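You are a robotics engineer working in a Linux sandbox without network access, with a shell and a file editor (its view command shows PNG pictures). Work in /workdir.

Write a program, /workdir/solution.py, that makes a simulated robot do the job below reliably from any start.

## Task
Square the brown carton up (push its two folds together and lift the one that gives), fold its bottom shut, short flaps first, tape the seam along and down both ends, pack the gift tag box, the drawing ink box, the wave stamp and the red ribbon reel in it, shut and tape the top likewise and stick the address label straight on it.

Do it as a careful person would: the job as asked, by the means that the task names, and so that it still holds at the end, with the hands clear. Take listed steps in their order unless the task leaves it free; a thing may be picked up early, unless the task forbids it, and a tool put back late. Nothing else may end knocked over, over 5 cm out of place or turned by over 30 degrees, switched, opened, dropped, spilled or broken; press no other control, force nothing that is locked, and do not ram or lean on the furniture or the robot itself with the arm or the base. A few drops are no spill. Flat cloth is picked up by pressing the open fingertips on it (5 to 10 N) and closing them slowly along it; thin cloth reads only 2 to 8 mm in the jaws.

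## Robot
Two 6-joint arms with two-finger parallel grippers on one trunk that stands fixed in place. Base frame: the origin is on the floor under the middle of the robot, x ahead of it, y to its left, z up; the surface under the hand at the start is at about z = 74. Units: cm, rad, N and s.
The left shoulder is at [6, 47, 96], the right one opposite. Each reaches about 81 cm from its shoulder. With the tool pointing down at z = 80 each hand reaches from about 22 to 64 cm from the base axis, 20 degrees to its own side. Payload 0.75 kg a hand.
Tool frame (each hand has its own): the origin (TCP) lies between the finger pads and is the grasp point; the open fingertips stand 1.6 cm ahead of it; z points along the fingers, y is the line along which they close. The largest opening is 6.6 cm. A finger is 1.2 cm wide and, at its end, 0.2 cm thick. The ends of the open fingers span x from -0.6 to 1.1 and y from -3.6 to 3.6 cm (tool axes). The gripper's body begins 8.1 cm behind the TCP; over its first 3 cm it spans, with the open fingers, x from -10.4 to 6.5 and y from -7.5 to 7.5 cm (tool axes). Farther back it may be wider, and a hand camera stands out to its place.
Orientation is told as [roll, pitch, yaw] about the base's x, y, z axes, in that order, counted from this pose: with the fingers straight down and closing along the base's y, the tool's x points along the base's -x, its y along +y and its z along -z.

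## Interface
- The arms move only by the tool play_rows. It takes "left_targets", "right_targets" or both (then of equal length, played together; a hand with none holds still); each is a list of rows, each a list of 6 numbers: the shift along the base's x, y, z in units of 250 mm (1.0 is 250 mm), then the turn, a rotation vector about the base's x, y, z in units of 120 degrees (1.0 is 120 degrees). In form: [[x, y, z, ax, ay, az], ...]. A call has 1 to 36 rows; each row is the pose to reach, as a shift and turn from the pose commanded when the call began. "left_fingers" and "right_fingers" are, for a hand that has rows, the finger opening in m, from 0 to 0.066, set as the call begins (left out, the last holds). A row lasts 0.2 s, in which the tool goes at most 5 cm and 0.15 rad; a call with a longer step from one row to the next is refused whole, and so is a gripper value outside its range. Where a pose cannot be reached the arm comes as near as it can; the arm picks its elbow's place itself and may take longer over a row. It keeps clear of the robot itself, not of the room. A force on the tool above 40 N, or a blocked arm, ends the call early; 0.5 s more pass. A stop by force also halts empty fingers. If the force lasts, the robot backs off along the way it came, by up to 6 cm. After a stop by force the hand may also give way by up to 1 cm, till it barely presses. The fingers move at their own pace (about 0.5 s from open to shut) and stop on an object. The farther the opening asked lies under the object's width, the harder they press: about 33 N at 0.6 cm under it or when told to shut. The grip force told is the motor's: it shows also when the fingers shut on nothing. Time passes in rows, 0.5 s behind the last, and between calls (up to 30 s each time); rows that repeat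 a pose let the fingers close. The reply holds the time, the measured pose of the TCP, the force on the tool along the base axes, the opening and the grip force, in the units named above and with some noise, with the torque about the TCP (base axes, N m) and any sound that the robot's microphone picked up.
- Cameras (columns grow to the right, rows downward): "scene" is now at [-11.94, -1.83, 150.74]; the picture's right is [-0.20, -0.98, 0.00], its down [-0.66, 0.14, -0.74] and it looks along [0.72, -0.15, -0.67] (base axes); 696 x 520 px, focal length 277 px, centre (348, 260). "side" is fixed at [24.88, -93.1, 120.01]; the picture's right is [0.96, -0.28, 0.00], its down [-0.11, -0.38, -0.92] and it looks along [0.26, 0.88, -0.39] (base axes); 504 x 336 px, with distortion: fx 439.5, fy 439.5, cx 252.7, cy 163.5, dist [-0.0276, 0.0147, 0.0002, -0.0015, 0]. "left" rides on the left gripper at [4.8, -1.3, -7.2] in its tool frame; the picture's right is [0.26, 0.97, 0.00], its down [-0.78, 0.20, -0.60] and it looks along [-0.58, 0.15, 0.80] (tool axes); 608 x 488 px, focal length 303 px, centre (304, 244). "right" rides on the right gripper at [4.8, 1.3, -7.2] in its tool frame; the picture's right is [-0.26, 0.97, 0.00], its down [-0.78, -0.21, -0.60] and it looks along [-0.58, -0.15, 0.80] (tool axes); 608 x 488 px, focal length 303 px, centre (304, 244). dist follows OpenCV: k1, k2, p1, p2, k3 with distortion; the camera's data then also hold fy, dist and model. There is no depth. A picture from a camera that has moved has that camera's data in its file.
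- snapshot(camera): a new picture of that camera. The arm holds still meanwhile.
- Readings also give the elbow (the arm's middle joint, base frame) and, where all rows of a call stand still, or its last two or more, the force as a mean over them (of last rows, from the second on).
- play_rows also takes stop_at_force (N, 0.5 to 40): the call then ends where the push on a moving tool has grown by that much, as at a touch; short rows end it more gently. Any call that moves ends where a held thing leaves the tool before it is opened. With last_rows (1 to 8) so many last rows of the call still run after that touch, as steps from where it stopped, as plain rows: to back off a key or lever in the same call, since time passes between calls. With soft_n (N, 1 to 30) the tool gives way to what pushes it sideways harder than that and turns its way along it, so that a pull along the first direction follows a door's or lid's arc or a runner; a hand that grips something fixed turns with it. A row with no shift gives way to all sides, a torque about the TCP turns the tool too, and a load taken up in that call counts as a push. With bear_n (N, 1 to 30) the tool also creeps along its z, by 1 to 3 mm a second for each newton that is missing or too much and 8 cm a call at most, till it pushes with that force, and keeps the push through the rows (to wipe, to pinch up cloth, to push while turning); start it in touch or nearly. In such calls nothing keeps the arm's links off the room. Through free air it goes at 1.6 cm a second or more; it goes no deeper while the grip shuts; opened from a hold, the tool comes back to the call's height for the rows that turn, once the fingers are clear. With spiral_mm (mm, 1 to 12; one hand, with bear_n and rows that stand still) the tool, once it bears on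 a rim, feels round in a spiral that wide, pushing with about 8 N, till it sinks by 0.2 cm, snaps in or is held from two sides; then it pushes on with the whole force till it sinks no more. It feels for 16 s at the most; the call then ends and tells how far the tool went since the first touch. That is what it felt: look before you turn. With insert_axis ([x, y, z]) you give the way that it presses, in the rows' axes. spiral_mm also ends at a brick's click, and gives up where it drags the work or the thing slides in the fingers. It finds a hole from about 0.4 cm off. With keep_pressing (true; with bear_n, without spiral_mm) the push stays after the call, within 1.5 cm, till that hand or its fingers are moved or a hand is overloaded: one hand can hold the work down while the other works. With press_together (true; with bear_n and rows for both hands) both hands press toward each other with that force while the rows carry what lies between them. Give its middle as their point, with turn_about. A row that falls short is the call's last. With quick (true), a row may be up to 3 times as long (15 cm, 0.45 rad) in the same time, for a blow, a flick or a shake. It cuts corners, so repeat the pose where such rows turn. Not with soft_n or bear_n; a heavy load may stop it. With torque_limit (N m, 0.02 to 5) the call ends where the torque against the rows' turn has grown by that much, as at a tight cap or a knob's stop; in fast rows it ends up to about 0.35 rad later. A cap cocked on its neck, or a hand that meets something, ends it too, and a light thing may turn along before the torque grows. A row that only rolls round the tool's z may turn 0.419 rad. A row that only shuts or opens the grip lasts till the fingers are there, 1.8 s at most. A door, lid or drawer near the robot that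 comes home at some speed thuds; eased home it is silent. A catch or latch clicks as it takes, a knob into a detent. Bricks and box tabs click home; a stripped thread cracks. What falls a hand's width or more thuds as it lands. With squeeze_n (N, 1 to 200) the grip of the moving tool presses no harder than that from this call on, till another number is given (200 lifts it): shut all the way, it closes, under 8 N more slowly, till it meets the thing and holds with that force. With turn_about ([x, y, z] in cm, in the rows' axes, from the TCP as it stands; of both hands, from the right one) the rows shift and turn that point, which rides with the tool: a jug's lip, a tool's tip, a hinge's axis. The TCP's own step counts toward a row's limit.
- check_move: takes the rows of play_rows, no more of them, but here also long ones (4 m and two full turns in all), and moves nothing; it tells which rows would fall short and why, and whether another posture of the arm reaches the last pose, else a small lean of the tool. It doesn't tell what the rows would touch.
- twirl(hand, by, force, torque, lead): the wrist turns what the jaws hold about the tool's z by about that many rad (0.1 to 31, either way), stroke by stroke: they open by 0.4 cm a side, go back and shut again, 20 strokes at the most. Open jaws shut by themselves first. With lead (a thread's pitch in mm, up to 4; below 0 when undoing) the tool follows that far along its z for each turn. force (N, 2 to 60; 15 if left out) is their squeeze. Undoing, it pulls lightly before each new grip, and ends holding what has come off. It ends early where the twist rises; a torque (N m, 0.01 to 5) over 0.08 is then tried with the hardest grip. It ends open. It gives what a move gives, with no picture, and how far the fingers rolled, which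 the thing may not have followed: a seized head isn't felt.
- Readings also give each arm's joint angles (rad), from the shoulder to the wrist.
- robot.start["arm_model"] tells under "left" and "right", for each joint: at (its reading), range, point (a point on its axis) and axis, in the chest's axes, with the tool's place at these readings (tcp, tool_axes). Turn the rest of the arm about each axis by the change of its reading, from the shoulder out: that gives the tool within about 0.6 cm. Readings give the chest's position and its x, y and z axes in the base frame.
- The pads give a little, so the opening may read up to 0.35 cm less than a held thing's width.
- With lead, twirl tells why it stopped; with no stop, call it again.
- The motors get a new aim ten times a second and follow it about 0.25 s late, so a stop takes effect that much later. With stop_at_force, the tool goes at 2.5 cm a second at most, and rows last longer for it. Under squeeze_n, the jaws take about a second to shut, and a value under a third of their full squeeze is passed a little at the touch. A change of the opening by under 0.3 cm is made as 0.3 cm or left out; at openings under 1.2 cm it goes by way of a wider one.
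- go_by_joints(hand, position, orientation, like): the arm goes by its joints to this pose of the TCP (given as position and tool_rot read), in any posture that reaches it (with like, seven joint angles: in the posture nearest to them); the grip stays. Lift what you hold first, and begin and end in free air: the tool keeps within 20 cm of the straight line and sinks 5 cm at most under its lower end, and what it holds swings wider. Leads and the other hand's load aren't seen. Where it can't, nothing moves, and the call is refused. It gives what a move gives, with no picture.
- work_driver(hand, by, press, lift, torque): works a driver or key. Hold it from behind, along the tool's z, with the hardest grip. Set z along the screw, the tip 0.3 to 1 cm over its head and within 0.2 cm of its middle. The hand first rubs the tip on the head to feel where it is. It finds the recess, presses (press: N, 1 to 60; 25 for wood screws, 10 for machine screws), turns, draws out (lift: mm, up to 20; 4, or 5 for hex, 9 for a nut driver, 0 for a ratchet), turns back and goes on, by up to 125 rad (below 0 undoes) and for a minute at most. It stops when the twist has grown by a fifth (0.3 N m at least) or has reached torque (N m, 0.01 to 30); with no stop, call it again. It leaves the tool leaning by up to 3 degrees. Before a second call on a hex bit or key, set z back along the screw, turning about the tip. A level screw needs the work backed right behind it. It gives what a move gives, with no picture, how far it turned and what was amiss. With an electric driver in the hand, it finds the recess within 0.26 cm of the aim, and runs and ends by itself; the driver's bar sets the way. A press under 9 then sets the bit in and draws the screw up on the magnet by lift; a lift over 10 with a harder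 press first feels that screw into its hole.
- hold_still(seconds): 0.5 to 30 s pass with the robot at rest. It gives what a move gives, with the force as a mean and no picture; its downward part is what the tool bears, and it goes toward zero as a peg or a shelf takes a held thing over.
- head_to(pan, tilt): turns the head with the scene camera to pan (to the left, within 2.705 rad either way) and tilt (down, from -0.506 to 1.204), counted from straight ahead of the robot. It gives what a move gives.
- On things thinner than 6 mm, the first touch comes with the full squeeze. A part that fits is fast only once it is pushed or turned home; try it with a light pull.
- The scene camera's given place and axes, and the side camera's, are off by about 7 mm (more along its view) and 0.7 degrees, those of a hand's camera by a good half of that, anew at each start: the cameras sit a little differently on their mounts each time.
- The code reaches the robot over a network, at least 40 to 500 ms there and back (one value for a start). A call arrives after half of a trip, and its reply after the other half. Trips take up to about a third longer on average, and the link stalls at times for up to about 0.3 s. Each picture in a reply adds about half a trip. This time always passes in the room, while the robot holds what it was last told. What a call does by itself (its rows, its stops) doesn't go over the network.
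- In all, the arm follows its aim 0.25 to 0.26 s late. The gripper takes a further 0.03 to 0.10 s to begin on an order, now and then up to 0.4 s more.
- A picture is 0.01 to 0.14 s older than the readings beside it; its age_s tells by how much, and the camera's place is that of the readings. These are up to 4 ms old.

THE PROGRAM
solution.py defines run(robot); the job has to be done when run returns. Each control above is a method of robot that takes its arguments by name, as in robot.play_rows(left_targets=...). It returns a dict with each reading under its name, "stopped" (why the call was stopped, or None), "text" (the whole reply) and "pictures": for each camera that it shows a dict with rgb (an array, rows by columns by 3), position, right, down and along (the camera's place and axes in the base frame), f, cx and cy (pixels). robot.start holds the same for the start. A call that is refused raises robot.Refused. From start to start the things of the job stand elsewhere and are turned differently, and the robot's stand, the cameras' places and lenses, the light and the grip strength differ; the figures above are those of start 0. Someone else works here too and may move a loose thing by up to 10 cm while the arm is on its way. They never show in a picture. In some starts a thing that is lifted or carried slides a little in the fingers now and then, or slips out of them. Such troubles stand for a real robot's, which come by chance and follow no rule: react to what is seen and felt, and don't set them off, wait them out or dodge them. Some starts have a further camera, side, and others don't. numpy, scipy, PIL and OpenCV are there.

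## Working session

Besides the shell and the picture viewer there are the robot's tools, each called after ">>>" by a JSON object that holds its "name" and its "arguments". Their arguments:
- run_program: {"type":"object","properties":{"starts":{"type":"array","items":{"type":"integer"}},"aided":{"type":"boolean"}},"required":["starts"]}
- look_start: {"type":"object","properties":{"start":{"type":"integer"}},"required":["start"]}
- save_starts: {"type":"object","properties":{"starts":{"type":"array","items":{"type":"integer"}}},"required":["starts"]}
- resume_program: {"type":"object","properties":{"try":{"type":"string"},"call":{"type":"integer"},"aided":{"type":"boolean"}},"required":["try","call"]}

Start 0 reads:
t: 0.0
left_position: [28.16, 6.23, 106.79]
left_tool_rot: [0.014, 0.011, -0.002]
left_contact_force: [0.2, 0.5, 0.0]
left_torque: [0.01, 0.0, 0.0]
left_gripper_width: 6.59
left_grasp_force: 0.1
left_joint angles: [1.072, 0.403, 0.0, 0.983, 0.003, 1.773, 1.07]
left_elbow: [14.21, 31.89, 121.31]
right_position: [34.47, -23.61, 106.63]
right_tool_rot: [-0.009, 0.01, 0.003]
right_contact_force: [0.1, 0.3, -0.1]
right_torque: [-0.02, -0.01, 0.02]
right_gripper_width: 6.59
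right_grasp_force: 0.1
right_joint angles: [0.688, 0.038, 0.0, 1.503, 0.0, 1.614, 0.684]
right_elbow: [11.51, -42.5, 125.7]
chest position: [-0.01, -0.01, 95.99]
chest axes: [[1.0, 0.0004, 0.0], [-0.0004, 1.0, 0.0], [0.0, 0.0, 1.0]]
head pan, tilt: [-0.206, 0.738]
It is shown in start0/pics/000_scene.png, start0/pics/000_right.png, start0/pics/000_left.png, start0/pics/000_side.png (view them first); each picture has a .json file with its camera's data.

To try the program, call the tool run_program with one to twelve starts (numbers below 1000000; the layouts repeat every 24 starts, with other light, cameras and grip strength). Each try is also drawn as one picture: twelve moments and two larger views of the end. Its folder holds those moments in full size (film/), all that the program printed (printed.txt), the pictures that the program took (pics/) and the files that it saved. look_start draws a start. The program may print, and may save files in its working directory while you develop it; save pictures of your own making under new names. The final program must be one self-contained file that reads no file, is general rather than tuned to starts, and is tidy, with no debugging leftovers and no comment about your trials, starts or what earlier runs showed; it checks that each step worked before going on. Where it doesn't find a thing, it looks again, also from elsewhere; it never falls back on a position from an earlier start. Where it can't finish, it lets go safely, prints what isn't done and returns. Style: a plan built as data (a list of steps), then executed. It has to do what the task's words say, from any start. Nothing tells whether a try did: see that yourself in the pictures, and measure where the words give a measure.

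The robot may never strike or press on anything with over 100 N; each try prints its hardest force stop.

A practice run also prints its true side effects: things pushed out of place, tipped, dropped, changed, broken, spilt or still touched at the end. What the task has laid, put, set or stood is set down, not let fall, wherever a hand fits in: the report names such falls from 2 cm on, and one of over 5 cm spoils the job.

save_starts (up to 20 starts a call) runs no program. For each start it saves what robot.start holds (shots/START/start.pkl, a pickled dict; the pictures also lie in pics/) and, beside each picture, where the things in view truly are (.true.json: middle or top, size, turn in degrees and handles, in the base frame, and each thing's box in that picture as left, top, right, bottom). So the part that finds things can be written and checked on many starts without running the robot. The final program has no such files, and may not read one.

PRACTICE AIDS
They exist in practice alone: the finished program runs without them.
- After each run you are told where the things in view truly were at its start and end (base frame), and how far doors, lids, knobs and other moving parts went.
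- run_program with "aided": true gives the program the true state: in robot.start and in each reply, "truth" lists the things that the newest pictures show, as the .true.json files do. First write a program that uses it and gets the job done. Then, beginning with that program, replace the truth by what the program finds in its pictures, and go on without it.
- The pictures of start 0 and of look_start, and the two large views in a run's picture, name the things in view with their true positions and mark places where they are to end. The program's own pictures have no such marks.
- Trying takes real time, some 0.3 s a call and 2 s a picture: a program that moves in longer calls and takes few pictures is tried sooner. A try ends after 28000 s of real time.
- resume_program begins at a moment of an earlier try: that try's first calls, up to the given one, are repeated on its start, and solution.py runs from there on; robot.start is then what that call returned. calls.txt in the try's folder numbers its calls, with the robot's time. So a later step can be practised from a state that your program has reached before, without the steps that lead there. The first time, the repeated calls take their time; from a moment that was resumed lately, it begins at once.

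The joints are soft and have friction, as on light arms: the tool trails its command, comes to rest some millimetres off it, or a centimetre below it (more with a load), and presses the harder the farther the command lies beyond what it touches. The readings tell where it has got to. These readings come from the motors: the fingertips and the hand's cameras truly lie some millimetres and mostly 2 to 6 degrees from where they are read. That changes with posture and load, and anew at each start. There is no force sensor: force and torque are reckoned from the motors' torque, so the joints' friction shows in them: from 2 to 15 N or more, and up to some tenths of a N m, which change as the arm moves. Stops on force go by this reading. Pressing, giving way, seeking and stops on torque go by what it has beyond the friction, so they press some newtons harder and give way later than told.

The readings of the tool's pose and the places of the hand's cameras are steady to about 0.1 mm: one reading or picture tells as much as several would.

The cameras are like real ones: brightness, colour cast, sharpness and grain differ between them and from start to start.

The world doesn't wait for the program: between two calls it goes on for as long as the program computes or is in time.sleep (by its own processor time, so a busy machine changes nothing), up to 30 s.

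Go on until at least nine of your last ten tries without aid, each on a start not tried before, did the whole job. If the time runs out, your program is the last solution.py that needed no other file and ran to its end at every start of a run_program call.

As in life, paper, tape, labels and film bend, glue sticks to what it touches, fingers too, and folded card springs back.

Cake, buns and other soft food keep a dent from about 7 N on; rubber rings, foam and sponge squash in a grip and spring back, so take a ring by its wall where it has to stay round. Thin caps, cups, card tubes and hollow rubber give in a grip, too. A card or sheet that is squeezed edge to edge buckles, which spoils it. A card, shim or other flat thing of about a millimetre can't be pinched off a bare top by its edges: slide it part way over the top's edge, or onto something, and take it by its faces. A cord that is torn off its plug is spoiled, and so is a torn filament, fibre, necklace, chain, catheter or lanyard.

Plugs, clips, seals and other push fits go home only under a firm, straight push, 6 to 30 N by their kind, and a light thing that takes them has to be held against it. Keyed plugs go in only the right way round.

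```bash
cd /workdir && ls -laR . | head -50 && cat start0/pics/*.json && nproc && free -g && python3 -V && pip list 2>/dev/null | head -60
```

```text
.:
total 16
drwxr-xr-x  4 agent agent 4096 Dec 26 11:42 .
drwxr-xr-x 22 root  root  4096 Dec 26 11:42 ..
drwxr-xr-x  2 agent agent 4096 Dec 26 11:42 pics
drwxr-xr-x  3 agent agent 4096 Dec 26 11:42 start0

./pics:
total 8
drwxr-xr-x 2 agent agent 4096 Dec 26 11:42 .
drwxr-xr-x 4 agent agent 4096 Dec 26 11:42 ..

./start0:
total 12
drwxr-xr-x 3 agent agent 4096 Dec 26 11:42 .
drwxr-xr-x 4 agent agent 4096 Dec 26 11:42 ..
drwxr-xr-x 2 agent agent 4096 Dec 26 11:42 pics

./start0/pics:
total 1612
drwxr-xr-x 2 agent agent   4096 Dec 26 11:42 .
drwxr-xr-x 3 agent agent   4096 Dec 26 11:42 ..
-rw-r--r-- 1 agent agent    195 Jan  1  1970 000_left.json
-rw-r--r-- 1 agent agent 367365 Jan  1  1970 000_left.png
-rw-r--r-- 1 agent agent    198 Jan  1  1970 000_right.json
-rw-r--r-- 1 agent agent 446012 Jan  1  1970 000_right.png
-rw-r--r-- 1 agent agent    197 Jan  1  1970 000_scene.json
-rw-r--r-- 1 agent agent 534868 Jan  1  1970 000_scene.png
-rw-r--r-- 1 agent agent    275 Jan  1  1970 000_side.json
-rw-r--r-- 1 agent agent 272101 Jan  1  1970 000_side.png
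{"position": [23.38, 4.84, 114.08], "right": [-0.2526, 0.9675, 0.0153], "down": [0.7822, 0.1948, 0.5919], "along": [0.5696, 0.1614, -0.8059], "f": 303.3, "cx": 304.0, "cy": 244.0, "age_s": 0.046}{"position": [29.73, -22.26, 113.91], "right": [0.254, 0.9671, -0.0123], "down": [0.7822, -0.1979, 0.5907], "along": [0.5689, -0.1596, -0.8067], "f": 303.3, "cx": 304.0, "cy": 244.0, "age_s": 0.051}{"position": [-11.94, -1.83, 150.74], "right": [-0.2043, -0.9789, 0.0], "down": [-0.6593, 0.1376, -0.7392], "along": [0.7236, -0.151, -0.6735], "f": 277.4, "cx": 348.0, "cy": 260.0, "age_s": 0.052}{"position": [24.88, -93.1, 120.01], "right": [0.9591, -0.2831, 0.0], "down": [-0.1108, -0.3754, -0.9202], "along": [0.2605, 0.8826, -0.3914], "f": 439.5, "cx": 252.7, "cy": 163.5, "fy": 439.5, "dist": [-0.0276, 0.0147, 0.0002, -0.0015, 0], "model": "radial", "age_s": 0.073}2
               total        used        free      shared  buff/cache   available
Mem:               3           0           3           0           0           3
Swap:              0           0           0
Python 3.13.15
```

View /workdir/start0/pics/000_scene.png

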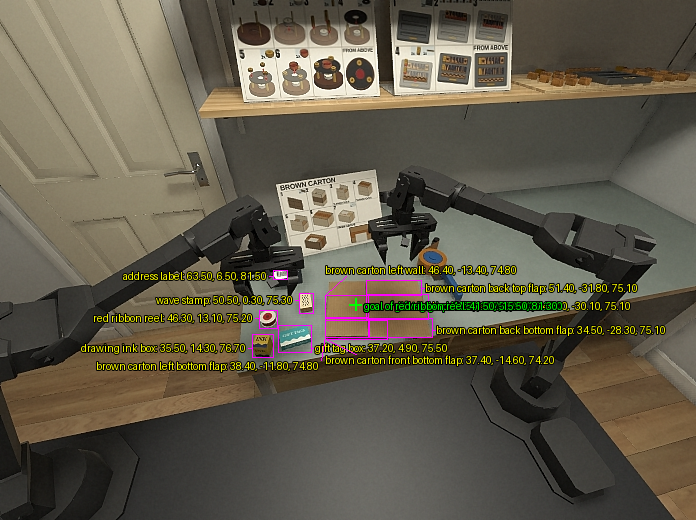

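View /workdir/start0/pics/000_right.png

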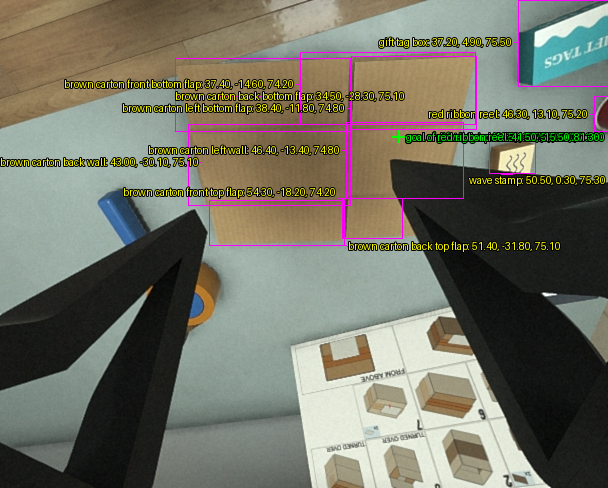

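View /workdir/start0/pics/000_left.png

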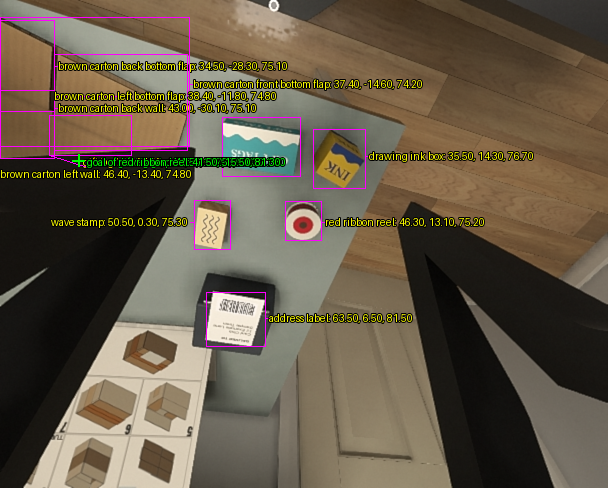

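View /workdir/start0/pics/000_side.png

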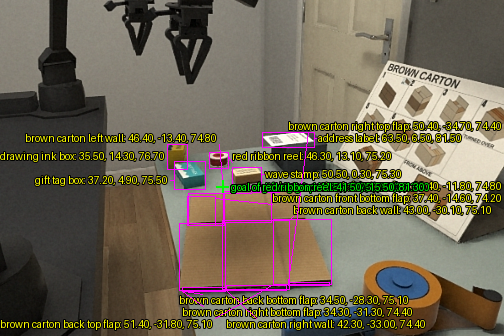

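>>> {"name": "save_starts", "arguments": {"starts": [0,1,2,3,4,5,6,7,8,9,10,11]}}

```text
shots/0: start.pkl, pics/000_scene.true.json, pics/000_right.true.json, pics/000_left.true.json, pics/000_side.true.json
shots/1: start.pkl, pics/000_scene.true.json, pics/000_right.true.json, pics/000_left.true.json, pics/000_side.true.json
shots/2: start.pkl, pics/000_scene.true.json, pics/000_right.true.json, pics/000_left.true.json, pics/000_side.true.json
shots/3: start.pkl, pics/000_scene.true.json, pics/000_right.true.json, pics/000_left.true.json, pics/000_side.true.json
shots/4: start.pkl, pics/000_scene.true.json, pics/000_right.true.json, pics/000_left.true.json, pics/000_side.true.json
shots/5: start.pkl, pics/000_scene.true.json, pics/000_right.true.json, pics/000_left.true.json, pics/000_side.true.json
shots/6: start.pkl, pics/000_scene.true.json, pics/000_right.true.json, pics/000_left.true.json, pics/000_side.true.json
shots/7: start.pkl, pics/000_scene.true.json, pics/000_right.true.json, pics/000_left.true.json, pics/000_side.true.json
shots/8: start.pkl, pics/000_scene.true.json, pics/000_right.true.json, pics/000_left.true.json, pics/000_side.true.json
shots/9: start.pkl, pics/000_scene.true.json, pics/000_right.true.json, pics/000_left.true.json, pics/000_side.true.json
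shots/10: start.pkl, pics/000_scene.true.json, pics/000_right.true.json, pics/000_left.true.json, pics/000_side.true.json
shots/11: start.pkl, pics/000_scene.true.json, pics/000_right.true.json, pics/000_left.true.json, pics/000_side.true.json
```

```bash
cd /workdir && ls -R shots | head -40; python3 -c "
import pickle
d=pickle.load(open('shots/0/start.pkl','rb'))
for k,v in d.items():
    if k!='pictures': print(k, v)
"; cat shots/0/pics/*scene.true.json; python3 -c "import numpy, scipy, cv2, PIL; print(numpy.__version__, scipy.__version__, cv2.__version__, PIL.__version__)"; python3 -c "import matplotlib; print(matplotlib.__version__)"; python3 -c "import mujoco"; which gcc g++
```

```text
shots:
0
1
10
11
2
3
4
5
6
7
8
9

shots/0:
pics
start.pkl

shots/0/pics:
000_left.json
000_left.png
000_left.true.json
000_right.json
000_right.png
000_right.true.json
000_scene.json
000_scene.png
000_scene.true.json
000_side.json
000_side.png
000_side.true.json

shots/1:
pics
start.pkl

shots/1/pics:
000_left.json
000_left.png
000_left.true.json
stopped None
text t: 0.0
left_position: [28.16, 6.23, 106.79]
left_tool_rot: [0.014, 0.011, -0.002]
left_contact_force: [0.2, 0.5, 0.0]
left_torque: [0.01, 0.0, 0.0]
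left_gripper_width: 6.59
left_grasp_force: 0.1
left_joint angles: [1.072, 0.403, 0.0, 0.983, 0.003, 1.773, 1.07]
left_elbow: [14.21, 31.89, 121.31]
right_position: [34.47, -23.61, 106.63]
right_tool_rot: [-0.009, 0.01, 0.003]
right_contact_force: [0.1, 0.3, -0.1]
right_torque: [-0.02, -0.01, 0.02]
right_gripper_width: 6.59
right_grasp_force: 0.1
right_joint angles: [0.688, 0.038, 0.0, 1.503, 0.0, 1.614, 0.684]
right_elbow: [11.51, -42.5, 125.7]
chest position: [-0.01, -0.01, 95.99]
chest axes: [[1.0, 0.0004, 0.0], [-0.0004, 1.0, 0.0], [0.0, 0.0, 1.0]]
head pan, tilt: [-0.206, 0.738]
t 0.0
left_position [28.16, 6.23, 106.79]
left_tool_rot [0.014, 0.011, -0.002]
left_contact_force [0.2, 0.5, 0.0]
left_torque [0.01, 0.0, 0.0]
left_gripper_width 6.59
left_grasp_force 0.1
left_joint angles [1.072, 0.403, 0.0, 0.983, 0.003, 1.773, 1.07]
left_elbow [14.21, 31.89, 121.31]
right_position [34.47, -23.61, 106.63]
right_tool_rot [-0.009, 0.01, 0.003]
right_contact_force [0.1, 0.3, -0.1]
right_torque [-0.02, -0.01, 0.02]
right_gripper_width 6.59
right_grasp_force 0.1
right_joint angles [0.688, 0.038, 0.0, 1.503, 0.0, 1.614, 0.684]
right_elbow [11.51, -42.5, 125.7]
chest position [-0.01, -0.01, 95.99]
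chest axes [[1.0, 0.0004, 0.0], [-0.0004, 1.0, 0.0], [0.0, 0.0, 1.0]]
head pan, tilt [-0.206, 0.738]
arm_model {'left': {'at': [1.07216, 0.40317, 0.00017, 0.98332, 0.00279, 1.77256, 1.06919], 'range': [[-3.05433, 3.05433], [-1.81514, 1.22173], [0.0, 0.0], [0.03491, 3.10669], [-3.05433, 3.05433], [-1.8326, 2.19911], [-3.05433, 3.05433]], 'point': [[6.0, 47.0, -4.81], [6.0, 47.0, 0.0], [6.0, 47.0, 0.0], [14.25, 31.85, 25.26], [23.65, 14.58, 28.92], [28.35, 5.95, 30.75], [28.24, 6.1, 20.28]], 'axis': [[0.0, 0.0, -1.0], [0.8782, 0.4782, 0.0], [0.0, 0.0, 0.0], [0.8782, 0.4782, 0.0], [-0.4701, 0.8634, -0.1832], [0.8785, 0.4778, -0.0028], [0.0108, -0.014, 0.9998]], 'slides': [False, False, False, False, False, False, False], 'tcp': [28.15, 6.23, 10.78], 'tool_axes': [[-0.9999, 0.0027, 0.01], [0.0029, 0.9999, 0.014], [-0.01, 0.014, -0.9999]]}, 'right': {'at': [0.68766, 0.03892, 0.0, 1.50343, -0.00017, 1.61391, 0.68434], 'range': [[-3.05433, 3.05433], [-1.81514, 1.22173], [0.0, 0.0], [0.03491, 3.10669], [-3.05433, 3.05433], [-1.8326, 2.19911], [-3.05433, 3.05433]], 'point': [[6.0, -47.0, -4.8], [6.0, -47.0, 0.0], [6.0, -47.0, 0.0], [11.5, -42.48, 29.75], [26.95, -29.79, 30.32], [34.67, -23.45, 30.6], [34.56, -23.55, 20.13]], 'axis': [[0.0, 0.0, 1.0], [-0.6347, 0.7728, 0.0], [0.0, 0.0, 0.0], [-0.6347, 0.7728, 0.0], [0.7724, 0.6344, 0.0286], [-0.6347, 0.7728, -0.0002], [-0.0112, -0.0095, -0.9999]], 'slides': [False, False, False, False, False, False, False], 'tcp': [34.46, -23.64, 10.63], 'tool_axes': [[-0.9999, -0.0024, 0.0104], [-0.0025, 1.0, -0.0094], [-0.0104, -0.0095, -0.9999]]}}
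{"time_s": 0.0, "things": [{"name": "gift tag box", "centre": [37.2, 4.9, 75.5], "size": [9.0, 5.2, 3.0], "yaw": -83.0, "tilt": 0, "foot_top_z": [74.0, 77.0], "box": [278, 325, 311, 352]}, {"name": "brown carton inside", "top": [41.5, -15.5, 81.3], "size": [18.8, 12.8], "yaw": -102.0}, {"name": "drawing ink box", "centre": [35.5, 14.3, 76.7], "size": [4.2, 4.2, 5.5], "yaw": -104.0, "tilt": 0, "foot_top_z": [74.0, 79.5], "box": [252, 334, 273, 357]}, {"name": "wave stamp", "centre": [50.5, 0.3, 75.3], "size": [6.4, 4.0, 2.7], "yaw": -180.0, "tilt": 0, "foot_top_z": [74.0, 76.7], "box": [299, 293, 313, 313]}, {"name": "red ribbon reel", "centre": [46.3, 13.1, 75.2], "size": [5.2, 5.2, 2.4], "yaw": 11.0, "tilt": 0, "foot_top_z": [74.0, 76.4], "box": [259, 310, 277, 328]}, {"name": "address label", "centre": [63.5, 6.5, 81.5], "size": [7.6, 11.4, 0.0], "yaw": -89.0, "tilt": 0, "foot_top_z": [81.4, 81.6], "box": [273, 270, 287, 279]}, {"name": "brown carton back bottom flap", "centre": [34.5, -28.3, 75.1], "handles": [[31.2, -30.9, 75.1]], "moves": "turns", "axis": [-0.2, -0.98, 0.0], "pivot": [38.0, -29.0, 75.1], "now": 0.0, "shut_open": [90.0, 0.0], "box": [369, 318, 432, 337]}, {"name": "brown carton right bottom flap", "centre": [34.3, -31.3, 74.4], "handles": [[32.1, -28.6, 74.3]], "moves": "turns", "axis": [0.2, 0.98, -0.03], "pivot": [37.8, -32.1, 74.4], "now": -0.0, "shut_open": [90.0, 0.0]}, {"name": "brown carton back wall", "centre": [43.0, -30.1, 75.1], "moves": "turns", "axis": [-0.98, 0.2, 0.0], "pivot": [40.9, -39.9, 74.9], "now": 178.0, "shut_open": [90.0, 0.0], "box": [366, 294, 428, 319]}, {"name": "brown carton front bottom flap", "centre": [37.4, -14.6, 74.2], "handles": [[35.4, -10.9, 74.2]], "moves": "turns", "axis": [0.2, 0.98, 0.0], "pivot": [40.9, -15.3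, 74.2], "now": 0.0, "shut_open": [90.0, 0.0], "box": [325, 320, 387, 339]}, {"name": "brown carton left bottom flap", "centre": [38.4, -11.8, 74.8], "handles": [[35.2, -13.4, 74.9]], "moves": "turns", "axis": [-0.2, -0.98, 0.03], "pivot": [41.9, -12.5, 74.8], "now": 0.0, "shut_open": [90.0, 0.0], "box": [325, 317, 368, 337]}, {"name": "brown carton right wall", "centre": [42.3, -33.0, 74.4], "moves": "turns", "axis": [-0.98, 0.2, 0.0], "pivot": [43.8, -26.2, 74.3], "now": 2.0, "shut_open": [90.0, 0.0]}, {"name": "brown carton left wall", "centre": [46.4, -13.4, 74.8], "moves": "turns", "axis": [-0.98, 0.2, 0.0], "pivot": [45.0, -20.3, 74.9], "now": 2.0, "shut_open": [90.0, 0.0], "box": [325, 295, 368, 318]}, {"name": "brown carton back top flap", "centre": [51.4, -31.8, 75.1], "handles": [[54.1, -32.4, 75.1]], "moves": "turns", "axis": [0.2, 0.98, 0.0], "pivot": [47.9, -31.1, 75.1], "now": 0.0, "shut_open": [90.0, 0.0], "box": [366, 280, 421, 295]}, {"name": "brown carton right top flap", "centre": [50.4, -34.7, 74.4], "handles": [[53.1, -35.3, 74.4]], "moves": "turns", "axis": [-0.2, -0.98, 0.03], "pivot": [46.9, -34.0, 74.4], "now": -0.0, "shut_open": [90.0, 0.0]}, {"name": "brown carton front top flap", "centre": [54.3, -18.2, 74.2], "handles": [[56.9, -18.7, 74.2]], "moves": "turns", "axis": [-0.2, -0.98, 0.0], "pivot": [50.8, -17.4, 74.2], "now": 0.0, "shut_open": [90.0, 0.0]}]}2.3.5 1.16.1 4.12.0 12.3.0Traceback (most recent call last):
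  File "<string>", line 1, in <module>
    import matplotlib; print(matplotlib.__version__)
    ^^^^^^^^^^^^^^^^^
ModuleNotFoundError: No module named 'matplotlib'
which: no gcc in (/usr/local/sbin:/usr/local/bin:/usr/sbin:/usr/bin:/sbin:/bin)
which: no g++ in (/usr/local/sbin:/usr/local/bin:/usr/sbin:/usr/bin:/sbin:/bin)
```

>>> {"name": "save_starts", "arguments": {"starts": [12,13,14,15,16,17,18,19,20,21,22,23]}}

```text
shots/12: start.pkl, pics/000_scene.true.json, pics/000_right.true.json, pics/000_left.true.json, pics/000_side.true.json
shots/13: start.pkl, pics/000_scene.true.json, pics/000_right.true.json, pics/000_left.true.json, pics/000_side.true.json
shots/14: start.pkl, pics/000_scene.true.json, pics/000_right.true.json, pics/000_left.true.json, pics/000_side.true.json
shots/15: start.pkl, pics/000_scene.true.json, pics/000_right.true.json, pics/000_left.true.json, pics/000_side.true.json
shots/16: start.pkl, pics/000_scene.true.json, pics/000_right.true.json, pics/000_left.true.json, pics/000_side.true.json
shots/17: start.pkl, pics/000_scene.true.json, pics/000_right.true.json, pics/000_left.true.json, pics/000_side.true.json
shots/18: start.pkl, pics/000_scene.true.json, pics/000_right.true.json, pics/000_left.true.json, pics/000_side.true.json
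shots/19: start.pkl, pics/000_scene.true.json, pics/000_right.true.json, pics/000_left.true.json, pics/000_side.true.json
shots/20: start.pkl, pics/000_scene.true.json, pics/000_right.true.json, pics/000_left.true.json, pics/000_side.true.json
shots/21: start.pkl, pics/000_scene.true.json, pics/000_right.true.json, pics/000_left.true.json, pics/000_side.true.json
shots/22: start.pkl, pics/000_scene.true.json, pics/000_right.true.json, pics/000_left.true.json, pics/000_side.true.json
shots/23: start.pkl, pics/000_scene.true.json, pics/000_right.true.json, pics/000_left.true.json, pics/000_side.true.json
```

```bash
cd /workdir && mkdir -p tmp && cat > tmp/summ.py <<'E'
import json,glob,pickle,sys
for s in range(24):
    th={}
    for f in glob.glob(f'shots/{s}/pics/*.true.json'):
        for t in json.load(open(f))['things']:
            th[t['name']]=t
    d=pickle.load(open(f'shots/{s}/start.pkl','rb'))
    print('==',s, list(d['pictures'].keys()), d['left_position'], d['right_position'], d['head pan, tilt'], d['chest position'])
    for n,t in th.items():
        if 'flap' in n or 'wall' in n: continue
        print('   ',n, t.get('centre',t.get('top')), t.get('size'), t.get('yaw'), t.get('foot_top_z'))
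E
python3 tmp/summ.py
```

```text
== 0 ['scene', 'right', 'left', 'side'] [28.16, 6.23, 106.79] [34.47, -23.61, 106.63] [-0.206, 0.738] [-0.01, -0.01, 95.99]
    gift tag box [37.2, 4.9, 75.5] [9.0, 5.2, 3.0] -83.0 [74.0, 77.0]
    brown carton inside [41.5, -15.5, 81.3] [18.8, 12.8] -102.0 None
    drawing ink box [35.5, 14.3, 76.7] [4.2, 4.2, 5.5] -104.0 [74.0, 79.5]
    wave stamp [50.5, 0.3, 75.3] [6.4, 4.0, 2.7] -180.0 [74.0, 76.7]
    red ribbon reel [46.3, 13.1, 75.2] [5.2, 5.2, 2.4] 11.0 [74.0, 76.4]
    address label [63.5, 6.5, 81.5] [7.6, 11.4, 0.0] -89.0 [81.4, 81.6]
== 1 ['scene', 'right', 'left', 'side'] [33.81, 10.11, 104.62] [34.7, -23.24, 104.42] [-0.101, 0.805] [0.01, 0.02, 96.0]
    brown carton [50.2, -20.8, 74.2] [20.0, 10.1, 0.4] -111.0 [74.0, 74.3]
    gift tag box [40.3, 7.9, 75.5] [9.0, 5.2, 3.0] -90.0 [74.0, 77.0]
    brown carton inside [46.1, -19.2, 81.3] [18.8, 12.8] -111.0 None
    drawing ink box [45.8, -5.0, 76.7] [4.2, 4.2, 5.5] -5.0 [74.0, 79.5]
    wave stamp [62.5, -5.3, 75.3] [6.4, 4.0, 2.7] -18.0 [74.0, 76.7]
    red ribbon reel [49.1, 6.2, 75.2] [5.2, 5.2, 2.4] 113.0 [74.0, 76.4]
    address label [62.4, 7.8, 81.5] [7.6, 11.4, 0.0] -85.0 [81.4, 81.6]
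== 2 ['scene', 'right', 'left', 'side'] [28.68, 2.96, 106.34] [33.38, -25.11, 102.81] [-0.197, 0.815] [-0.0, -0.0, 96.01]
    brown carton [42.1, -20.0, 74.2] [20.0, 10.1, 0.4] -64.0 [74.0, 74.3]
    gift tag box [40.9, -1.5, 75.5] [9.0, 5.2, 3.0] 42.0 [74.0, 77.0]
    brown carton inside [38.1, -22.0, 81.3] [18.8, 12.8] -64.0 None
    drawing ink box [36.1, 8.6, 76.7] [4.2, 4.2, 5.5] -2.0 [74.0, 79.5]
    wave stamp [63.5, -19.9, 75.3] [6.4, 4.0, 2.7] -174.0 [74.0, 76.7]
    red ribbon reel [47.4, 8.0, 75.2] [5.2, 5.2, 2.4] -93.0 [74.0, 76.4]
    address label [58.8, 2.6, 81.5] [7.6, 11.4, 0.0] -83.0 [81.4, 81.6]
== 3 ['scene', 'right', 'left', 'side'] [33.73, 10.43, 104.55] [39.11, -14.2, 97.8] [-0.199, 0.922] [0.01, 0.01, 96.01]
    brown carton [44.0, -13.2, 74.2] [20.0, 10.1, 0.4] -66.0 [74.0, 74.3]
    gift tag box [34.9, 10.6, 75.5] [9.0, 5.2, 3.0] -77.0 [74.0, 77.0]
    brown carton inside [39.9, -15.0, 81.3] [18.8, 12.8] -66.0 None
    drawing ink box [36.0, 21.9, 76.7] [4.2, 4.2, 5.5] 27.0 [74.0, 79.5]
    wave stamp [53.1, 9.3, 75.3] [6.4, 4.0, 2.7] -143.0 [74.0, 76.7]
    red ribbon reel [55.3, 19.8, 75.2] [5.2, 5.2, 2.4] -104.0 [74.0, 76.4]
    address label [64.1, 14.3, 81.5] [7.6, 11.4, 0.0] -85.0 [81.4, 81.6]
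    blue tape gun [54.5, -46.7, 76.9] [30.7, 12.5, 5.8] 22.0 [74.0, 79.8]
== 4 ['scene', 'right', 'left', 'side'] [33.61, 10.63, 103.89] [32.4, -13.99, 99.18] [-0.367, 0.84] [-0.0, 0.02, 96.0]
    gift tag box [40.0, 2.3, 75.5] [9.0, 5.2, 3.0] 150.0 [74.0, 77.0]
    brown carton inside [51.1, -16.5, 81.3] [18.8, 12.8] -88.0 None
    drawing ink box [37.2, 14.1, 76.7] [4.2, 4.2, 5.5] 36.0 [74.0, 79.5]
    wave stamp [53.4, 4.0, 75.3] [6.4, 4.0, 2.7] 48.0 [74.0, 76.7]
    red ribbon reel [50.7, 15.7, 75.2] [5.2, 5.2, 2.4] -139.0 [74.0, 76.4]
    address label [64.0, 9.8, 81.5] [7.6, 11.4, 0.0] -87.0 [81.4, 81.6]
    label feeder [66.6, 9.9, 77.7] [12.0, 11.8, 7.5] -87.0 [74.0, 81.5]
== 5 ['scene', 'right', 'left', 'side'] [34.35, 69.7, 106.48] [39.31, -21.06, 102.26] [0.096, 0.745] [0.0, 0.0, 96.0]
    gift tag box [40.3, 1.5, 75.5] [9.0, 5.2, 3.0] 177.0 [74.0, 77.0]
    brown carton inside [48.5, -14.0, 81.3] [18.8, 12.8] -90.0 None
    drawing ink box [41.3, 17.5, 76.7] [4.2, 4.2, 5.5] 27.0 [74.0, 79.5]
    wave stamp [52.2, 1.8, 75.3] [6.4, 4.0, 2.7] -128.0 [74.0, 76.7]
    red ribbon reel [53.4, 12.2, 75.2] [5.2, 5.2, 2.4] 11.0 [74.0, 76.4]
    address label [65.5, 9.0, 81.5] [7.6, 11.4, 0.0] -90.0 [81.4, 81.6]
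    blue tape gun [56.4, -49.3, 76.9] [30.7, 12.5, 5.8] 5.0 [74.0, 79.8]
== 6 ['scene', 'right', 'left', 'side'] [34.63, 69.31, 105.26] [31.5, -15.95, 105.52] [-0.188, 1.052] [0.02, -0.0, 95.99]
    gift tag box [40.8, 2.2, 75.5] [9.0, 5.2, 3.0] -110.0 [74.0, 77.0]
    brown carton inside [42.3, -15.5, 81.3] [18.8, 12.8] -95.0 None
    drawing ink box [40.2, 15.6, 76.7] [4.2, 4.2, 5.5] -73.0 [74.0, 79.5]
    wave stamp [52.3, 5.2, 75.3] [6.4, 4.0, 2.7] 59.0 [74.0, 76.7]
    red ribbon reel [48.2, 15.3, 75.2] [5.2, 5.2, 2.4] -74.0 [74.0, 76.4]
    address label [64.0, 10.6, 81.5] [7.6, 11.4, 0.0] -106.0 [81.4, 81.6]
== 7 ['scene', 'right', 'left', 'side'] [34.19, 8.75, 102.95] [32.16, -14.43, 100.59] [-0.096, 0.913] [-0.0, 0.01, 96.0]
    brown carton [48.0, -14.0, 74.2] [20.0, 10.1, 0.4] -90.0 [74.0, 74.3]
    gift tag box [39.5, 2.1, 75.5] [9.0, 5.2, 3.0] -118.0 [74.0, 77.0]
    brown carton inside [43.5, -14.0, 81.3] [18.8, 12.8] -90.0 None
    drawing ink box [33.8, 16.5, 76.7] [4.2, 4.2, 5.5] 167.0 [74.0, 79.5]
    wave stamp [50.3, 2.7, 75.3] [6.4, 4.0, 2.7] 9.0 [74.0, 76.7]
    red ribbon reel [52.0, 18.0, 75.2] [5.2, 5.2, 2.4] 92.0 [74.0, 76.4]
    address label [60.5, 9.0, 81.5] [7.6, 11.4, 0.0] -90.0 [81.4, 81.6]
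== 8 ['scene', 'right', 'left', 'side'] [27.93, 7.24, 105.16] [36.9, -19.48, 101.8] [-0.11, 0.963] [0.0, -0.01, 95.99]
    brown carton [44.3, -17.6, 74.2] [20.0, 10.1, 0.4] -93.0 [74.0, 74.3]
    gift tag box [36.8, 7.1, 75.5] [9.0, 5.2, 3.0] -90.0 [74.0, 77.0]
    brown carton inside [39.9, -17.3, 81.3] [18.8, 12.8] -93.0 None
    drawing ink box [41.1, 17.4, 76.7] [4.2, 4.2, 5.5] -172.0 [74.0, 79.5]
    wave stamp [48.8, -1.2, 75.3] [6.4, 4.0, 2.7] 28.0 [74.0, 76.7]
    red ribbon reel [50.9, 6.7, 75.2] [5.2, 5.2, 2.4] -94.0 [74.0, 76.4]
    address label [60.3, 13.6, 81.5] [7.6, 11.4, 0.0] -90.0 [81.4, 81.6]
== 9 ['scene', 'right', 'left', 'side'] [34.24, 8.47, 102.43] [43.14, -27.12, 97.81] [0.23, 0.916] [-0.02, -0.0, 96.01]
    brown carton [48.0, -14.0, 74.2] [20.0, 10.1, 0.4] -90.0 [74.0, 74.3]
    gift tag box [38.0, 5.5, 75.5] [9.0, 5.2, 3.0] -86.0 [74.0, 77.0]
    brown carton inside [43.5, -14.0, 81.3] [18.8, 12.8] -90.0 None
    drawing ink box [36.0, 16.8, 76.7] [4.2, 4.2, 5.5] -38.0 [74.0, 79.5]
    wave stamp [50.5, 2.0, 75.3] [6.4, 4.0, 2.7] 99.0 [74.0, 76.7]
    red ribbon reel [48.4, 10.6, 75.2] [5.2, 5.2, 2.4] 56.0 [74.0, 76.4]
    address label [60.5, 9.0, 81.5] [7.6, 11.4, 0.0] -90.0 [81.4, 81.6]
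    blue tape gun [51.4, -49.3, 76.9] [30.7, 12.5, 5.8] 5.0 [74.0, 79.8]
== 10 ['scene', 'right', 'left', 'side'] [31.82, 15.31, 104.55] [32.01, -14.8, 103.5] [0.188, 0.965] [0.0, 0.0, 96.01]
    brown carton [45.2, -12.2, 74.2] [20.0, 10.1, 0.4] -98.0 [74.0, 74.3]
    gift tag box [35.0, 7.8, 75.5] [9.0, 5.2, 3.0] 63.0 [74.0, 77.0]
    brown carton inside [40.8, -11.6, 81.3] [18.8, 12.8] -98.0 None
    drawing ink box [44.0, 5.8, 76.7] [4.2, 4.2, 5.5] 105.0 [74.0, 79.5]
    wave stamp [52.2, 9.1, 75.3] [6.4, 4.0, 2.7] -107.0 [74.0, 76.7]
    red ribbon reel [44.5, 16.5, 75.2] [5.2, 5.2, 2.4] 88.0 [74.0, 76.4]
    address label [62.5, 11.3, 81.5] [7.6, 11.4, 0.0] -108.0 [81.4, 81.6]
== 11 ['scene', 'right', 'left', 'side'] [32.6, 13.43, 105.24] [42.8, -24.77, 101.06] [0.113, 0.82] [0.01, 0.0, 96.0]
    brown carton [45.2, -12.1, 74.2] [20.0, 10.1, 0.4] -89.0 [74.0, 74.3]
    gift tag box [38.0, 5.5, 75.5] [9.0, 5.2, 3.0] -86.0 [74.0, 77.0]
    brown carton inside [40.8, -12.2, 81.3] [18.8, 12.8] -89.0 None
    drawing ink box [35.9, 14.9, 76.7] [4.2, 4.2, 5.5] -153.0 [74.0, 79.5]
    wave stamp [48.6, 5.9, 75.3] [6.4, 4.0, 2.7] 8.0 [74.0, 76.7]
    red ribbon reel [45.7, 13.6, 75.2] [5.2, 5.2, 2.4] 172.0 [74.0, 76.4]
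    address label [60.5, 9.0, 81.5] [7.6, 11.4, 0.0] -90.0 [81.4, 81.6]
== 12 ['scene', 'right', 'left', 'side'] [32.96, 12.62, 105.67] [37.16, -18.94, 98.92] [-0.143, 0.815] [0.0, -0.0, 96.0]
    brown carton [51.1, -13.1, 74.2] [20.0, 10.1, 0.4] -98.0 [74.0, 74.3]
    gift tag box [33.9, 15.4, 75.5] [9.0, 5.2, 3.0] 96.0 [74.0, 77.0]
    brown carton inside [46.7, -12.4, 81.3] [18.8, 12.8] -98.0 None
    drawing ink box [41.6, 10.5, 76.7] [4.2, 4.2, 5.5] 5.0 [74.0, 79.5]
    wave stamp [51.7, 4.8, 75.3] [6.4, 4.0, 2.7] -90.0 [74.0, 76.7]
    red ribbon reel [49.3, 17.2, 75.2] [5.2, 5.2, 2.4] -8.0 [74.0, 76.4]
    address label [60.3, 10.1, 81.5] [7.6, 11.4, 0.0] -84.0 [81.4, 81.6]
== 13 ['scene', 'right', 'left', 'side'] [26.55, 11.47, 106.39] [35.91, -21.21, 98.95] [-0.159, 0.988] [-0.0, 0.01, 96.02]
    brown carton [48.0, -14.0, 74.2] [20.0, 10.1, 0.4] -90.0 [74.0, 74.3]
    gift tag box [38.0, 5.5, 75.5] [9.0, 5.2, 3.0] -86.0 [74.0, 77.0]
    brown carton inside [43.5, -14.0, 81.3] [18.8, 12.8] -90.0 None
    drawing ink box [35.8, 15.1, 76.7] [4.2, 4.2, 5.5] -130.0 [74.0, 79.5]
    wave stamp [50.8, 0.7, 75.3] [6.4, 4.0, 2.7] 8.0 [74.0, 76.7]
    red ribbon reel [51.4, 12.3, 75.2] [5.2, 5.2, 2.4] 149.0 [74.0, 76.4]
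    address label [60.5, 9.0, 81.5] [7.6, 11.4, 0.0] -90.0 [81.4, 81.6]
    blue tape gun [51.4, -49.3, 76.9] [30.7, 12.5, 5.8] 5.0 [74.0, 79.8]
== 14 ['scene', 'right', 'left', 'side'] [36.83, 66.2, 105.92] [42.22, -31.41, 102.99] [-0.054, 0.927] [0.0, 0.0, 95.98]
    gift tag box [42.3, -2.1, 75.5] [9.0, 5.2, 3.0] 14.0 [74.0, 77.0]
    brown carton inside [47.7, -20.8, 81.3] [18.8, 12.8] -113.0 None
    drawing ink box [43.5, 6.9, 76.7] [4.2, 4.2, 5.5] -70.0 [74.0, 79.5]
    wave stamp [52.9, -3.4, 75.3] [6.4, 4.0, 2.7] -51.0 [74.0, 76.7]
    red ribbon reel [55.6, 9.9, 75.2] [5.2, 5.2, 2.4] -4.0 [74.0, 76.4]
    address label [65.1, 8.4, 81.5] [7.6, 11.4, 0.0] -102.0 [81.4, 81.6]
== 15 ['scene', 'right', 'left', 'side'] [33.83, 9.97, 104.19] [37.76, -17.67, 99.8] [0.024, 0.925] [-0.01, 0.03, 96.0]
    brown carton [48.0, -14.0, 74.2] [20.0, 10.1, 0.4] -90.0 [74.0, 74.3]
    gift tag box [38.0, 5.5, 75.5] [9.0, 5.2, 3.0] -86.0 [74.0, 77.0]
    brown carton inside [43.5, -14.0, 81.3] [18.8, 12.8] -90.0 None
    drawing ink box [35.2, 16.0, 76.7] [4.2, 4.2, 5.5] -173.0 [74.0, 79.5]
    wave stamp [45.4, 3.5, 75.3] [6.4, 4.0, 2.7] -100.0 [74.0, 76.7]
    red ribbon reel [51.3, 18.0, 75.2] [5.2, 5.2, 2.4] 17.0 [74.0, 76.4]
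    address label [60.5, 9.0, 81.5] [7.6, 11.4, 0.0] -90.0 [81.4, 81.6]
== 16 ['scene', 'right', 'left', 'side'] [31.71, 15.6, 106.15] [33.78, -10.03, 98.0] [-0.182, 0.859] [-0.01, 0.01, 96.01]
    brown carton [44.0, -8.9, 74.2] [20.0, 10.1, 0.4] -96.0 [74.0, 74.3]
    gift tag box [31.6, 12.9, 75.5] [9.0, 5.2, 3.0] 161.0 [74.0, 77.0]
    brown carton inside [39.6, -8.4, 81.3] [18.8, 12.8] -96.0 None
    drawing ink box [32.4, 22.5, 76.7] [4.2, 4.2, 5.5] 101.0 [74.0, 79.5]
    wave stamp [42.7, 10.4, 75.3] [6.4, 4.0, 2.7] 177.0 [74.0, 76.7]
    red ribbon reel [43.6, 17.3, 75.2] [5.2, 5.2, 2.4] -77.0 [74.0, 76.4]
    address label [53.5, 11.9, 81.5] [7.6, 11.4, 0.0] -104.0 [81.4, 81.6]
    label feeder [56.1, 11.3, 77.7] [12.0, 11.8, 7.5] -104.0 [74.0, 81.5]
== 17 ['scene', 'right', 'left', 'side'] [32.71, 13.14, 102.58] [36.15, -20.93, 103.11] [-0.03, 0.969] [-0.0, -0.01, 96.0]
    gift tag box [40.4, 1.4, 75.5] [9.0, 5.2, 3.0] -178.0 [74.0, 77.0]
    brown carton inside [47.2, -12.2, 81.3] [18.8, 12.8] -87.0 None
    drawing ink box [38.9, 9.8, 76.7] [4.2, 4.2, 5.5] -134.0 [74.0, 79.5]
    wave stamp [52.9, 5.8, 75.3] [6.4, 4.0, 2.7] -27.0 [74.0, 76.7]
    red ribbon reel [52.4, 24.0, 75.2] [5.2, 5.2, 2.4] 52.0 [74.0, 76.4]
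    address label [65.5, 14.0, 81.5] [7.6, 11.4, 0.0] -90.0 [81.4, 81.6]
== 18 ['scene', 'right', 'left', 'side'] [38.52, 15.89, 97.73] [31.79, -15.2, 105.91] [-0.243, 0.941] [0.0, 0.01, 95.99]
    brown carton [48.0, -14.0, 74.2] [20.0, 10.1, 0.4] -90.0 [74.0, 74.3]
    gift tag box [38.8, 1.8, 75.5] [9.0, 5.2, 3.0] 51.0 [74.0, 77.0]
    brown carton inside [43.5, -14.0, 81.3] [18.8, 12.8] -90.0 None
    drawing ink box [34.3, 15.7, 76.7] [4.2, 4.2, 5.5] 127.0 [74.0, 79.5]
    wave stamp [48.0, 4.0, 75.3] [6.4, 4.0, 2.7] -95.0 [74.0, 76.7]
    red ribbon reel [45.3, 16.0, 75.2] [5.2, 5.2, 2.4] 54.0 [74.0, 76.4]
    address label [60.5, 9.0, 81.5] [7.6, 11.4, 0.0] -90.0 [81.4, 81.6]
    label feeder [63.1, 9.0, 77.7] [12.0, 11.8, 7.5] -90.0 [74.0, 81.5]
== 19 ['scene', 'right', 'left', 'side'] [36.8, 19.69, 101.46] [33.32, -11.71, 105.37] [0.023, 0.787] [-0.02, 0.0, 96.01]
    brown carton [48.1, -10.2, 74.2] [20.0, 10.1, 0.4] -90.0 [74.0, 74.3]
    gift tag box [40.4, 6.3, 75.5] [9.0, 5.2, 3.0] -38.0 [74.0, 77.0]
    brown carton inside [43.7, -10.2, 81.3] [18.8, 12.8] -90.0 None
    drawing ink box [42.8, 21.5, 76.7] [4.2, 4.2, 5.5] 21.0 [74.0, 79.5]
    wave stamp [56.0, 10.3, 75.3] [6.4, 4.0, 2.7] 41.0 [74.0, 76.7]
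    red ribbon reel [55.8, 19.6, 75.2] [5.2, 5.2, 2.4] -54.0 [74.0, 76.4]
    address label [66.8, 16.0, 81.5] [7.6, 11.4, 0.0] -77.0 [81.4, 81.6]
== 20 ['scene', 'right', 'left', 'side'] [41.15, 77.26, 98.03] [31.72, -15.58, 107.4] [0.045, 0.855] [0.02, 0.0, 95.99]
    gift tag box [36.9, 6.4, 75.5] [9.0, 5.2, 3.0] 142.0 [74.0, 77.0]
    brown carton inside [43.5, -14.0, 81.3] [18.8, 12.8] -90.0 None
    drawing ink box [35.1, 18.0, 76.7] [4.2, 4.2, 5.5] 12.0 [74.0, 79.5]
    wave stamp [48.2, 10.2, 75.3] [6.4, 4.0, 2.7] -4.0 [74.0, 76.7]
    red ribbon reel [52.6, 19.2, 75.2] [5.2, 5.2, 2.4] -22.0 [74.0, 76.4]
    address label [60.5, 9.0, 81.5] [7.6, 11.4, 0.0] -90.0 [81.4, 81.6]
== 21 ['scene', 'right', 'left', 'side'] [37.64, 18.01, 98.48] [37.83, -17.5, 100.15] [-0.031, 0.726] [0.02, 0.0, 96.01]
    brown carton [49.3, -13.0, 74.2] [20.0, 10.1, 0.4] -101.0 [74.0, 74.3]
    gift tag box [43.5, 6.8, 75.5] [9.0, 5.2, 3.0] -126.0 [74.0, 77.0]
    brown carton inside [44.9, -12.2, 81.3] [18.8, 12.8] -101.0 None
    drawing ink box [39.6, 22.3, 76.7] [4.2, 4.2, 5.5] 111.0 [74.0, 79.5]
    wave stamp [56.7, 4.8, 75.3] [6.4, 4.0, 2.7] 0.0 [74.0, 76.7]
    red ribbon reel [57.0, 13.8, 75.2] [5.2, 5.2, 2.4] -105.0 [74.0, 76.4]
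    address label [69.1, 14.1, 81.5] [7.6, 11.4, 0.0] -86.0 [81.4, 81.6]
    label feeder [71.7, 14.3, 77.7] [12.0, 11.8, 7.5] -86.0 [74.0, 81.5]
== 22 ['scene', 'right', 'left', 'side'] [34.38, 7.57, 102.04] [41.28, -23.02, 100.42] [-0.316, 0.852] [0.0, 0.0, 96.01]
    brown carton [45.8, -15.4, 74.2] [20.0, 10.1, 0.4] -58.0 [74.0, 74.3]
    gift tag box [44.1, 6.7, 75.5] [9.0, 5.2, 3.0] -88.0 [74.0, 77.0]
    brown carton inside [42.0, -17.7, 81.3] [18.8, 12.8] -58.0 None
    drawing ink box [34.7, 8.4, 76.7] [4.2, 4.2, 5.5] -77.0 [74.0, 79.5]
    wave stamp [65.3, -12.0, 75.3] [6.4, 4.0, 2.7] 44.0 [74.0, 76.7]
    red ribbon reel [39.2, 16.8, 75.2] [5.2, 5.2, 2.4] 168.0 [74.0, 76.4]
    address label [61.2, 11.7, 81.5] [7.6, 11.4, 0.0] -116.0 [81.4, 81.6]
== 23 ['scene', 'right', 'left', 'side'] [34.52, 69.42, 104.29] [31.36, -16.19, 105.57] [-0.335, 1.04] [0.0, 0.0, 95.98]
    gift tag box [40.8, 2.7, 75.5] [9.0, 5.2, 3.0] 89.0 [74.0, 77.0]
    brown carton inside [48.5, -14.0, 81.3] [18.8, 12.8] -90.0 None
    drawing ink box [50.7, 15.3, 76.7] [4.2, 4.2, 5.5] 165.0 [74.0, 79.5]
    wave stamp [55.1, 1.5, 75.3] [6.4, 4.0, 2.7] -175.0 [74.0, 76.7]
    red ribbon reel [53.6, 8.3, 75.2] [5.2, 5.2, 2.4] 169.0 [74.0, 76.4]
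    address label [65.5, 9.0, 81.5] [7.6, 11.4, 0.0] -90.0 [81.4, 81.6]
```

```bash
cd /workdir && cat > tmp/mont.py <<'E'
import sys,cv2,numpy as np
def montage(files,out,cols=2,scale=1.0,crop=None):
    ims=[cv2.imread(f) for f in files]
    if crop: ims=[i[crop[1]:crop[3],crop[0]:crop[2]] for i in ims]
    ims=[cv2.resize(i,None,fx=scale,fy=scale,interpolation=cv2.INTER_CUBIC if scale>1 else cv2.INTER_AREA) for i in ims]
    h=max(i.shape[0] for i in ims); w=max(i.shape[1] for i in ims)
    rows=(len(ims)+cols-1)//cols
    M=np.zeros((rows*h,cols*w,3),np.uint8)
    for k,i in enumerate(ims):
        M[k//cols*h:k//cols*h+i.shape[0],k%cols*w:k%cols*w+i.shape[1]]=i
        cv2.putText(M,files[k][-28:],(k%cols*w+3,k//cols*h+12),cv2.FONT_HERSHEY_SIMPLEX,0.4,(0,255,255),1)
    cv2.imwrite(out,M)
if __name__=='__main__':
    montage(sys.argv[4:],sys.argv[1],int(sys.argv[2]),float(sys.argv[3]))
E
python3 tmp/mont.py tmp/m.png 2 1.2 shots/3/pics/000_{scene,side,left,right}.png; python3 tmp/mont.py tmp/m2.png 2 1.2 shots/9/pics/000_{scene,side,left,right}.png; python3 - <<'E'
import json,glob
for s in (3,4,9):
  th={}
  for f in glob.glob(f'/workdir/shots/{s}/pics/*.true.json'):
    for t in json.load(open(f))['things']:
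        th[t['name']]=t
  for n,t in th.items():
    if s==9 or 'gun' in n or 'feeder' in n: t.pop('box',None); print(s,t)
E
```

```text
3 {'name': 'blue tape gun', 'centre': [54.5, -46.7, 76.9], 'size': [30.7, 12.5, 5.8], 'yaw': 22.0, 'tilt': 0, 'foot_top_z': [74.0, 79.8], 'handles': [[46.5, -51.9, 76.9]]}
4 {'name': 'label feeder', 'centre': [66.6, 9.9, 77.7], 'size': [12.0, 11.8, 7.5], 'yaw': -87.0, 'tilt': 0, 'foot_top_z': [74.0, 81.5]}
9 {'name': 'brown carton', 'centre': [48.0, -14.0, 74.2], 'size': [20.0, 10.1, 0.4], 'yaw': -90.0, 'tilt': 0, 'foot_top_z': [74.0, 74.3]}
9 {'name': 'gift tag box', 'centre': [38.0, 5.5, 75.5], 'size': [9.0, 5.2, 3.0], 'yaw': -86.0, 'tilt': 0, 'foot_top_z': [74.0, 77.0]}
9 {'name': 'brown carton inside', 'top': [43.5, -14.0, 81.3], 'size': [18.8, 12.8], 'yaw': -90.0}
9 {'name': 'drawing ink box', 'centre': [36.0, 16.8, 76.7], 'size': [4.2, 4.2, 5.5], 'yaw': -38.0, 'tilt': 0, 'foot_top_z': [74.0, 79.5]}
9 {'name': 'wave stamp', 'centre': [50.5, 2.0, 75.3], 'size': [6.4, 4.0, 2.7], 'yaw': 99.0, 'tilt': 0, 'foot_top_z': [74.0, 76.7]}
9 {'name': 'red ribbon reel', 'centre': [48.4, 10.6, 75.2], 'size': [5.2, 5.2, 2.4], 'yaw': 56.0, 'tilt': 0, 'foot_top_z': [74.0, 76.4]}
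9 {'name': 'address label', 'centre': [60.5, 9.0, 81.5], 'size': [7.6, 11.4, 0.0], 'yaw': -90.0, 'tilt': 0, 'foot_top_z': [81.4, 81.6]}
9 {'name': 'brown carton back bottom flap', 'centre': [39.4, -28.0, 75.1], 'handles': [[36.6, -31.2, 75.1]], 'moves': 'turns', 'axis': [0.0, -1.0, 0.0], 'pivot': [42.9, -28.0, 75.1], 'now': 0.0, 'shut_open': [90.0, 0.0]}
9 {'name': 'brown carton back wall', 'centre': [48.0, -28.0, 75.1], 'moves': 'turns', 'axis': [-1.0, 0.0, 0.0], 'pivot': [48.0, -38.0, 74.9], 'now': 178.0, 'shut_open': [90.0, 0.0]}
9 {'name': 'brown carton back top flap', 'centre': [56.6, -28.0, 75.1], 'handles': [[59.4, -28.0, 75.1]], 'moves': 'turns', 'axis': [0.0, 1.0, 0.0], 'pivot': [53.1, -28.0, 75.1], 'now': 0.0, 'shut_open': [90.0, 0.0]}
9 {'name': 'brown carton front bottom flap', 'centre': [39.4, -14.0, 74.2], 'handles': [[36.6, -10.8, 74.2]], 'moves': 'turns', 'axis': [0.0, 1.0, 0.0], 'pivot': [42.9, -14.0, 74.2], 'now': 0.0, 'shut_open': [90.0, 0.0]}
9 {'name': 'brown carton left bottom flap', 'centre': [39.8, -11.0, 74.8], 'handles': [[37.0, -13.2, 74.9]], 'moves': 'turns', 'axis': [0.0, -1.0, 0.03], 'pivot': [43.3, -11.0, 74.8], 'now': 0.0, 'shut_open': [90.0, 0.0]}
9 {'name': 'brown carton left wall', 'centre': [48.0, -11.0, 74.8], 'moves': 'turns', 'axis': [-1.0, 0.0, 0.0], 'pivot': [48.0, -18.0, 74.9], 'now': 2.0, 'shut_open': [90.0, 0.0]}
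9 {'name': 'brown carton front top flap', 'centre': [56.6, -14.0, 74.2], 'handles': [[59.4, -14.0, 74.2]], 'moves': 'turns', 'axis': [0.0, -1.0, 0.0], 'pivot': [53.1, -14.0, 74.2], 'now': 0.0, 'shut_open': [90.0, 0.0]}
9 {'name': 'brown carton left top flap', 'centre': [56.2, -11.0, 74.8], 'handles': [[59.0, -11.0, 74.8]], 'moves': 'turns', 'axis': [0.0, 1.0, -0.03], 'pivot': [52.7, -11.0, 74.8], 'now': 0.0, 'shut_open': [90.0, 0.0]}
9 {'name': 'blue tape gun', 'centre': [51.4, -49.3, 76.9], 'size': [30.7, 12.5, 5.8], 'yaw': 5.0, 'tilt': 0, 'foot_top_z': [74.0, 79.8], 'handles': [[42.2, -51.8, 76.9]]}
```

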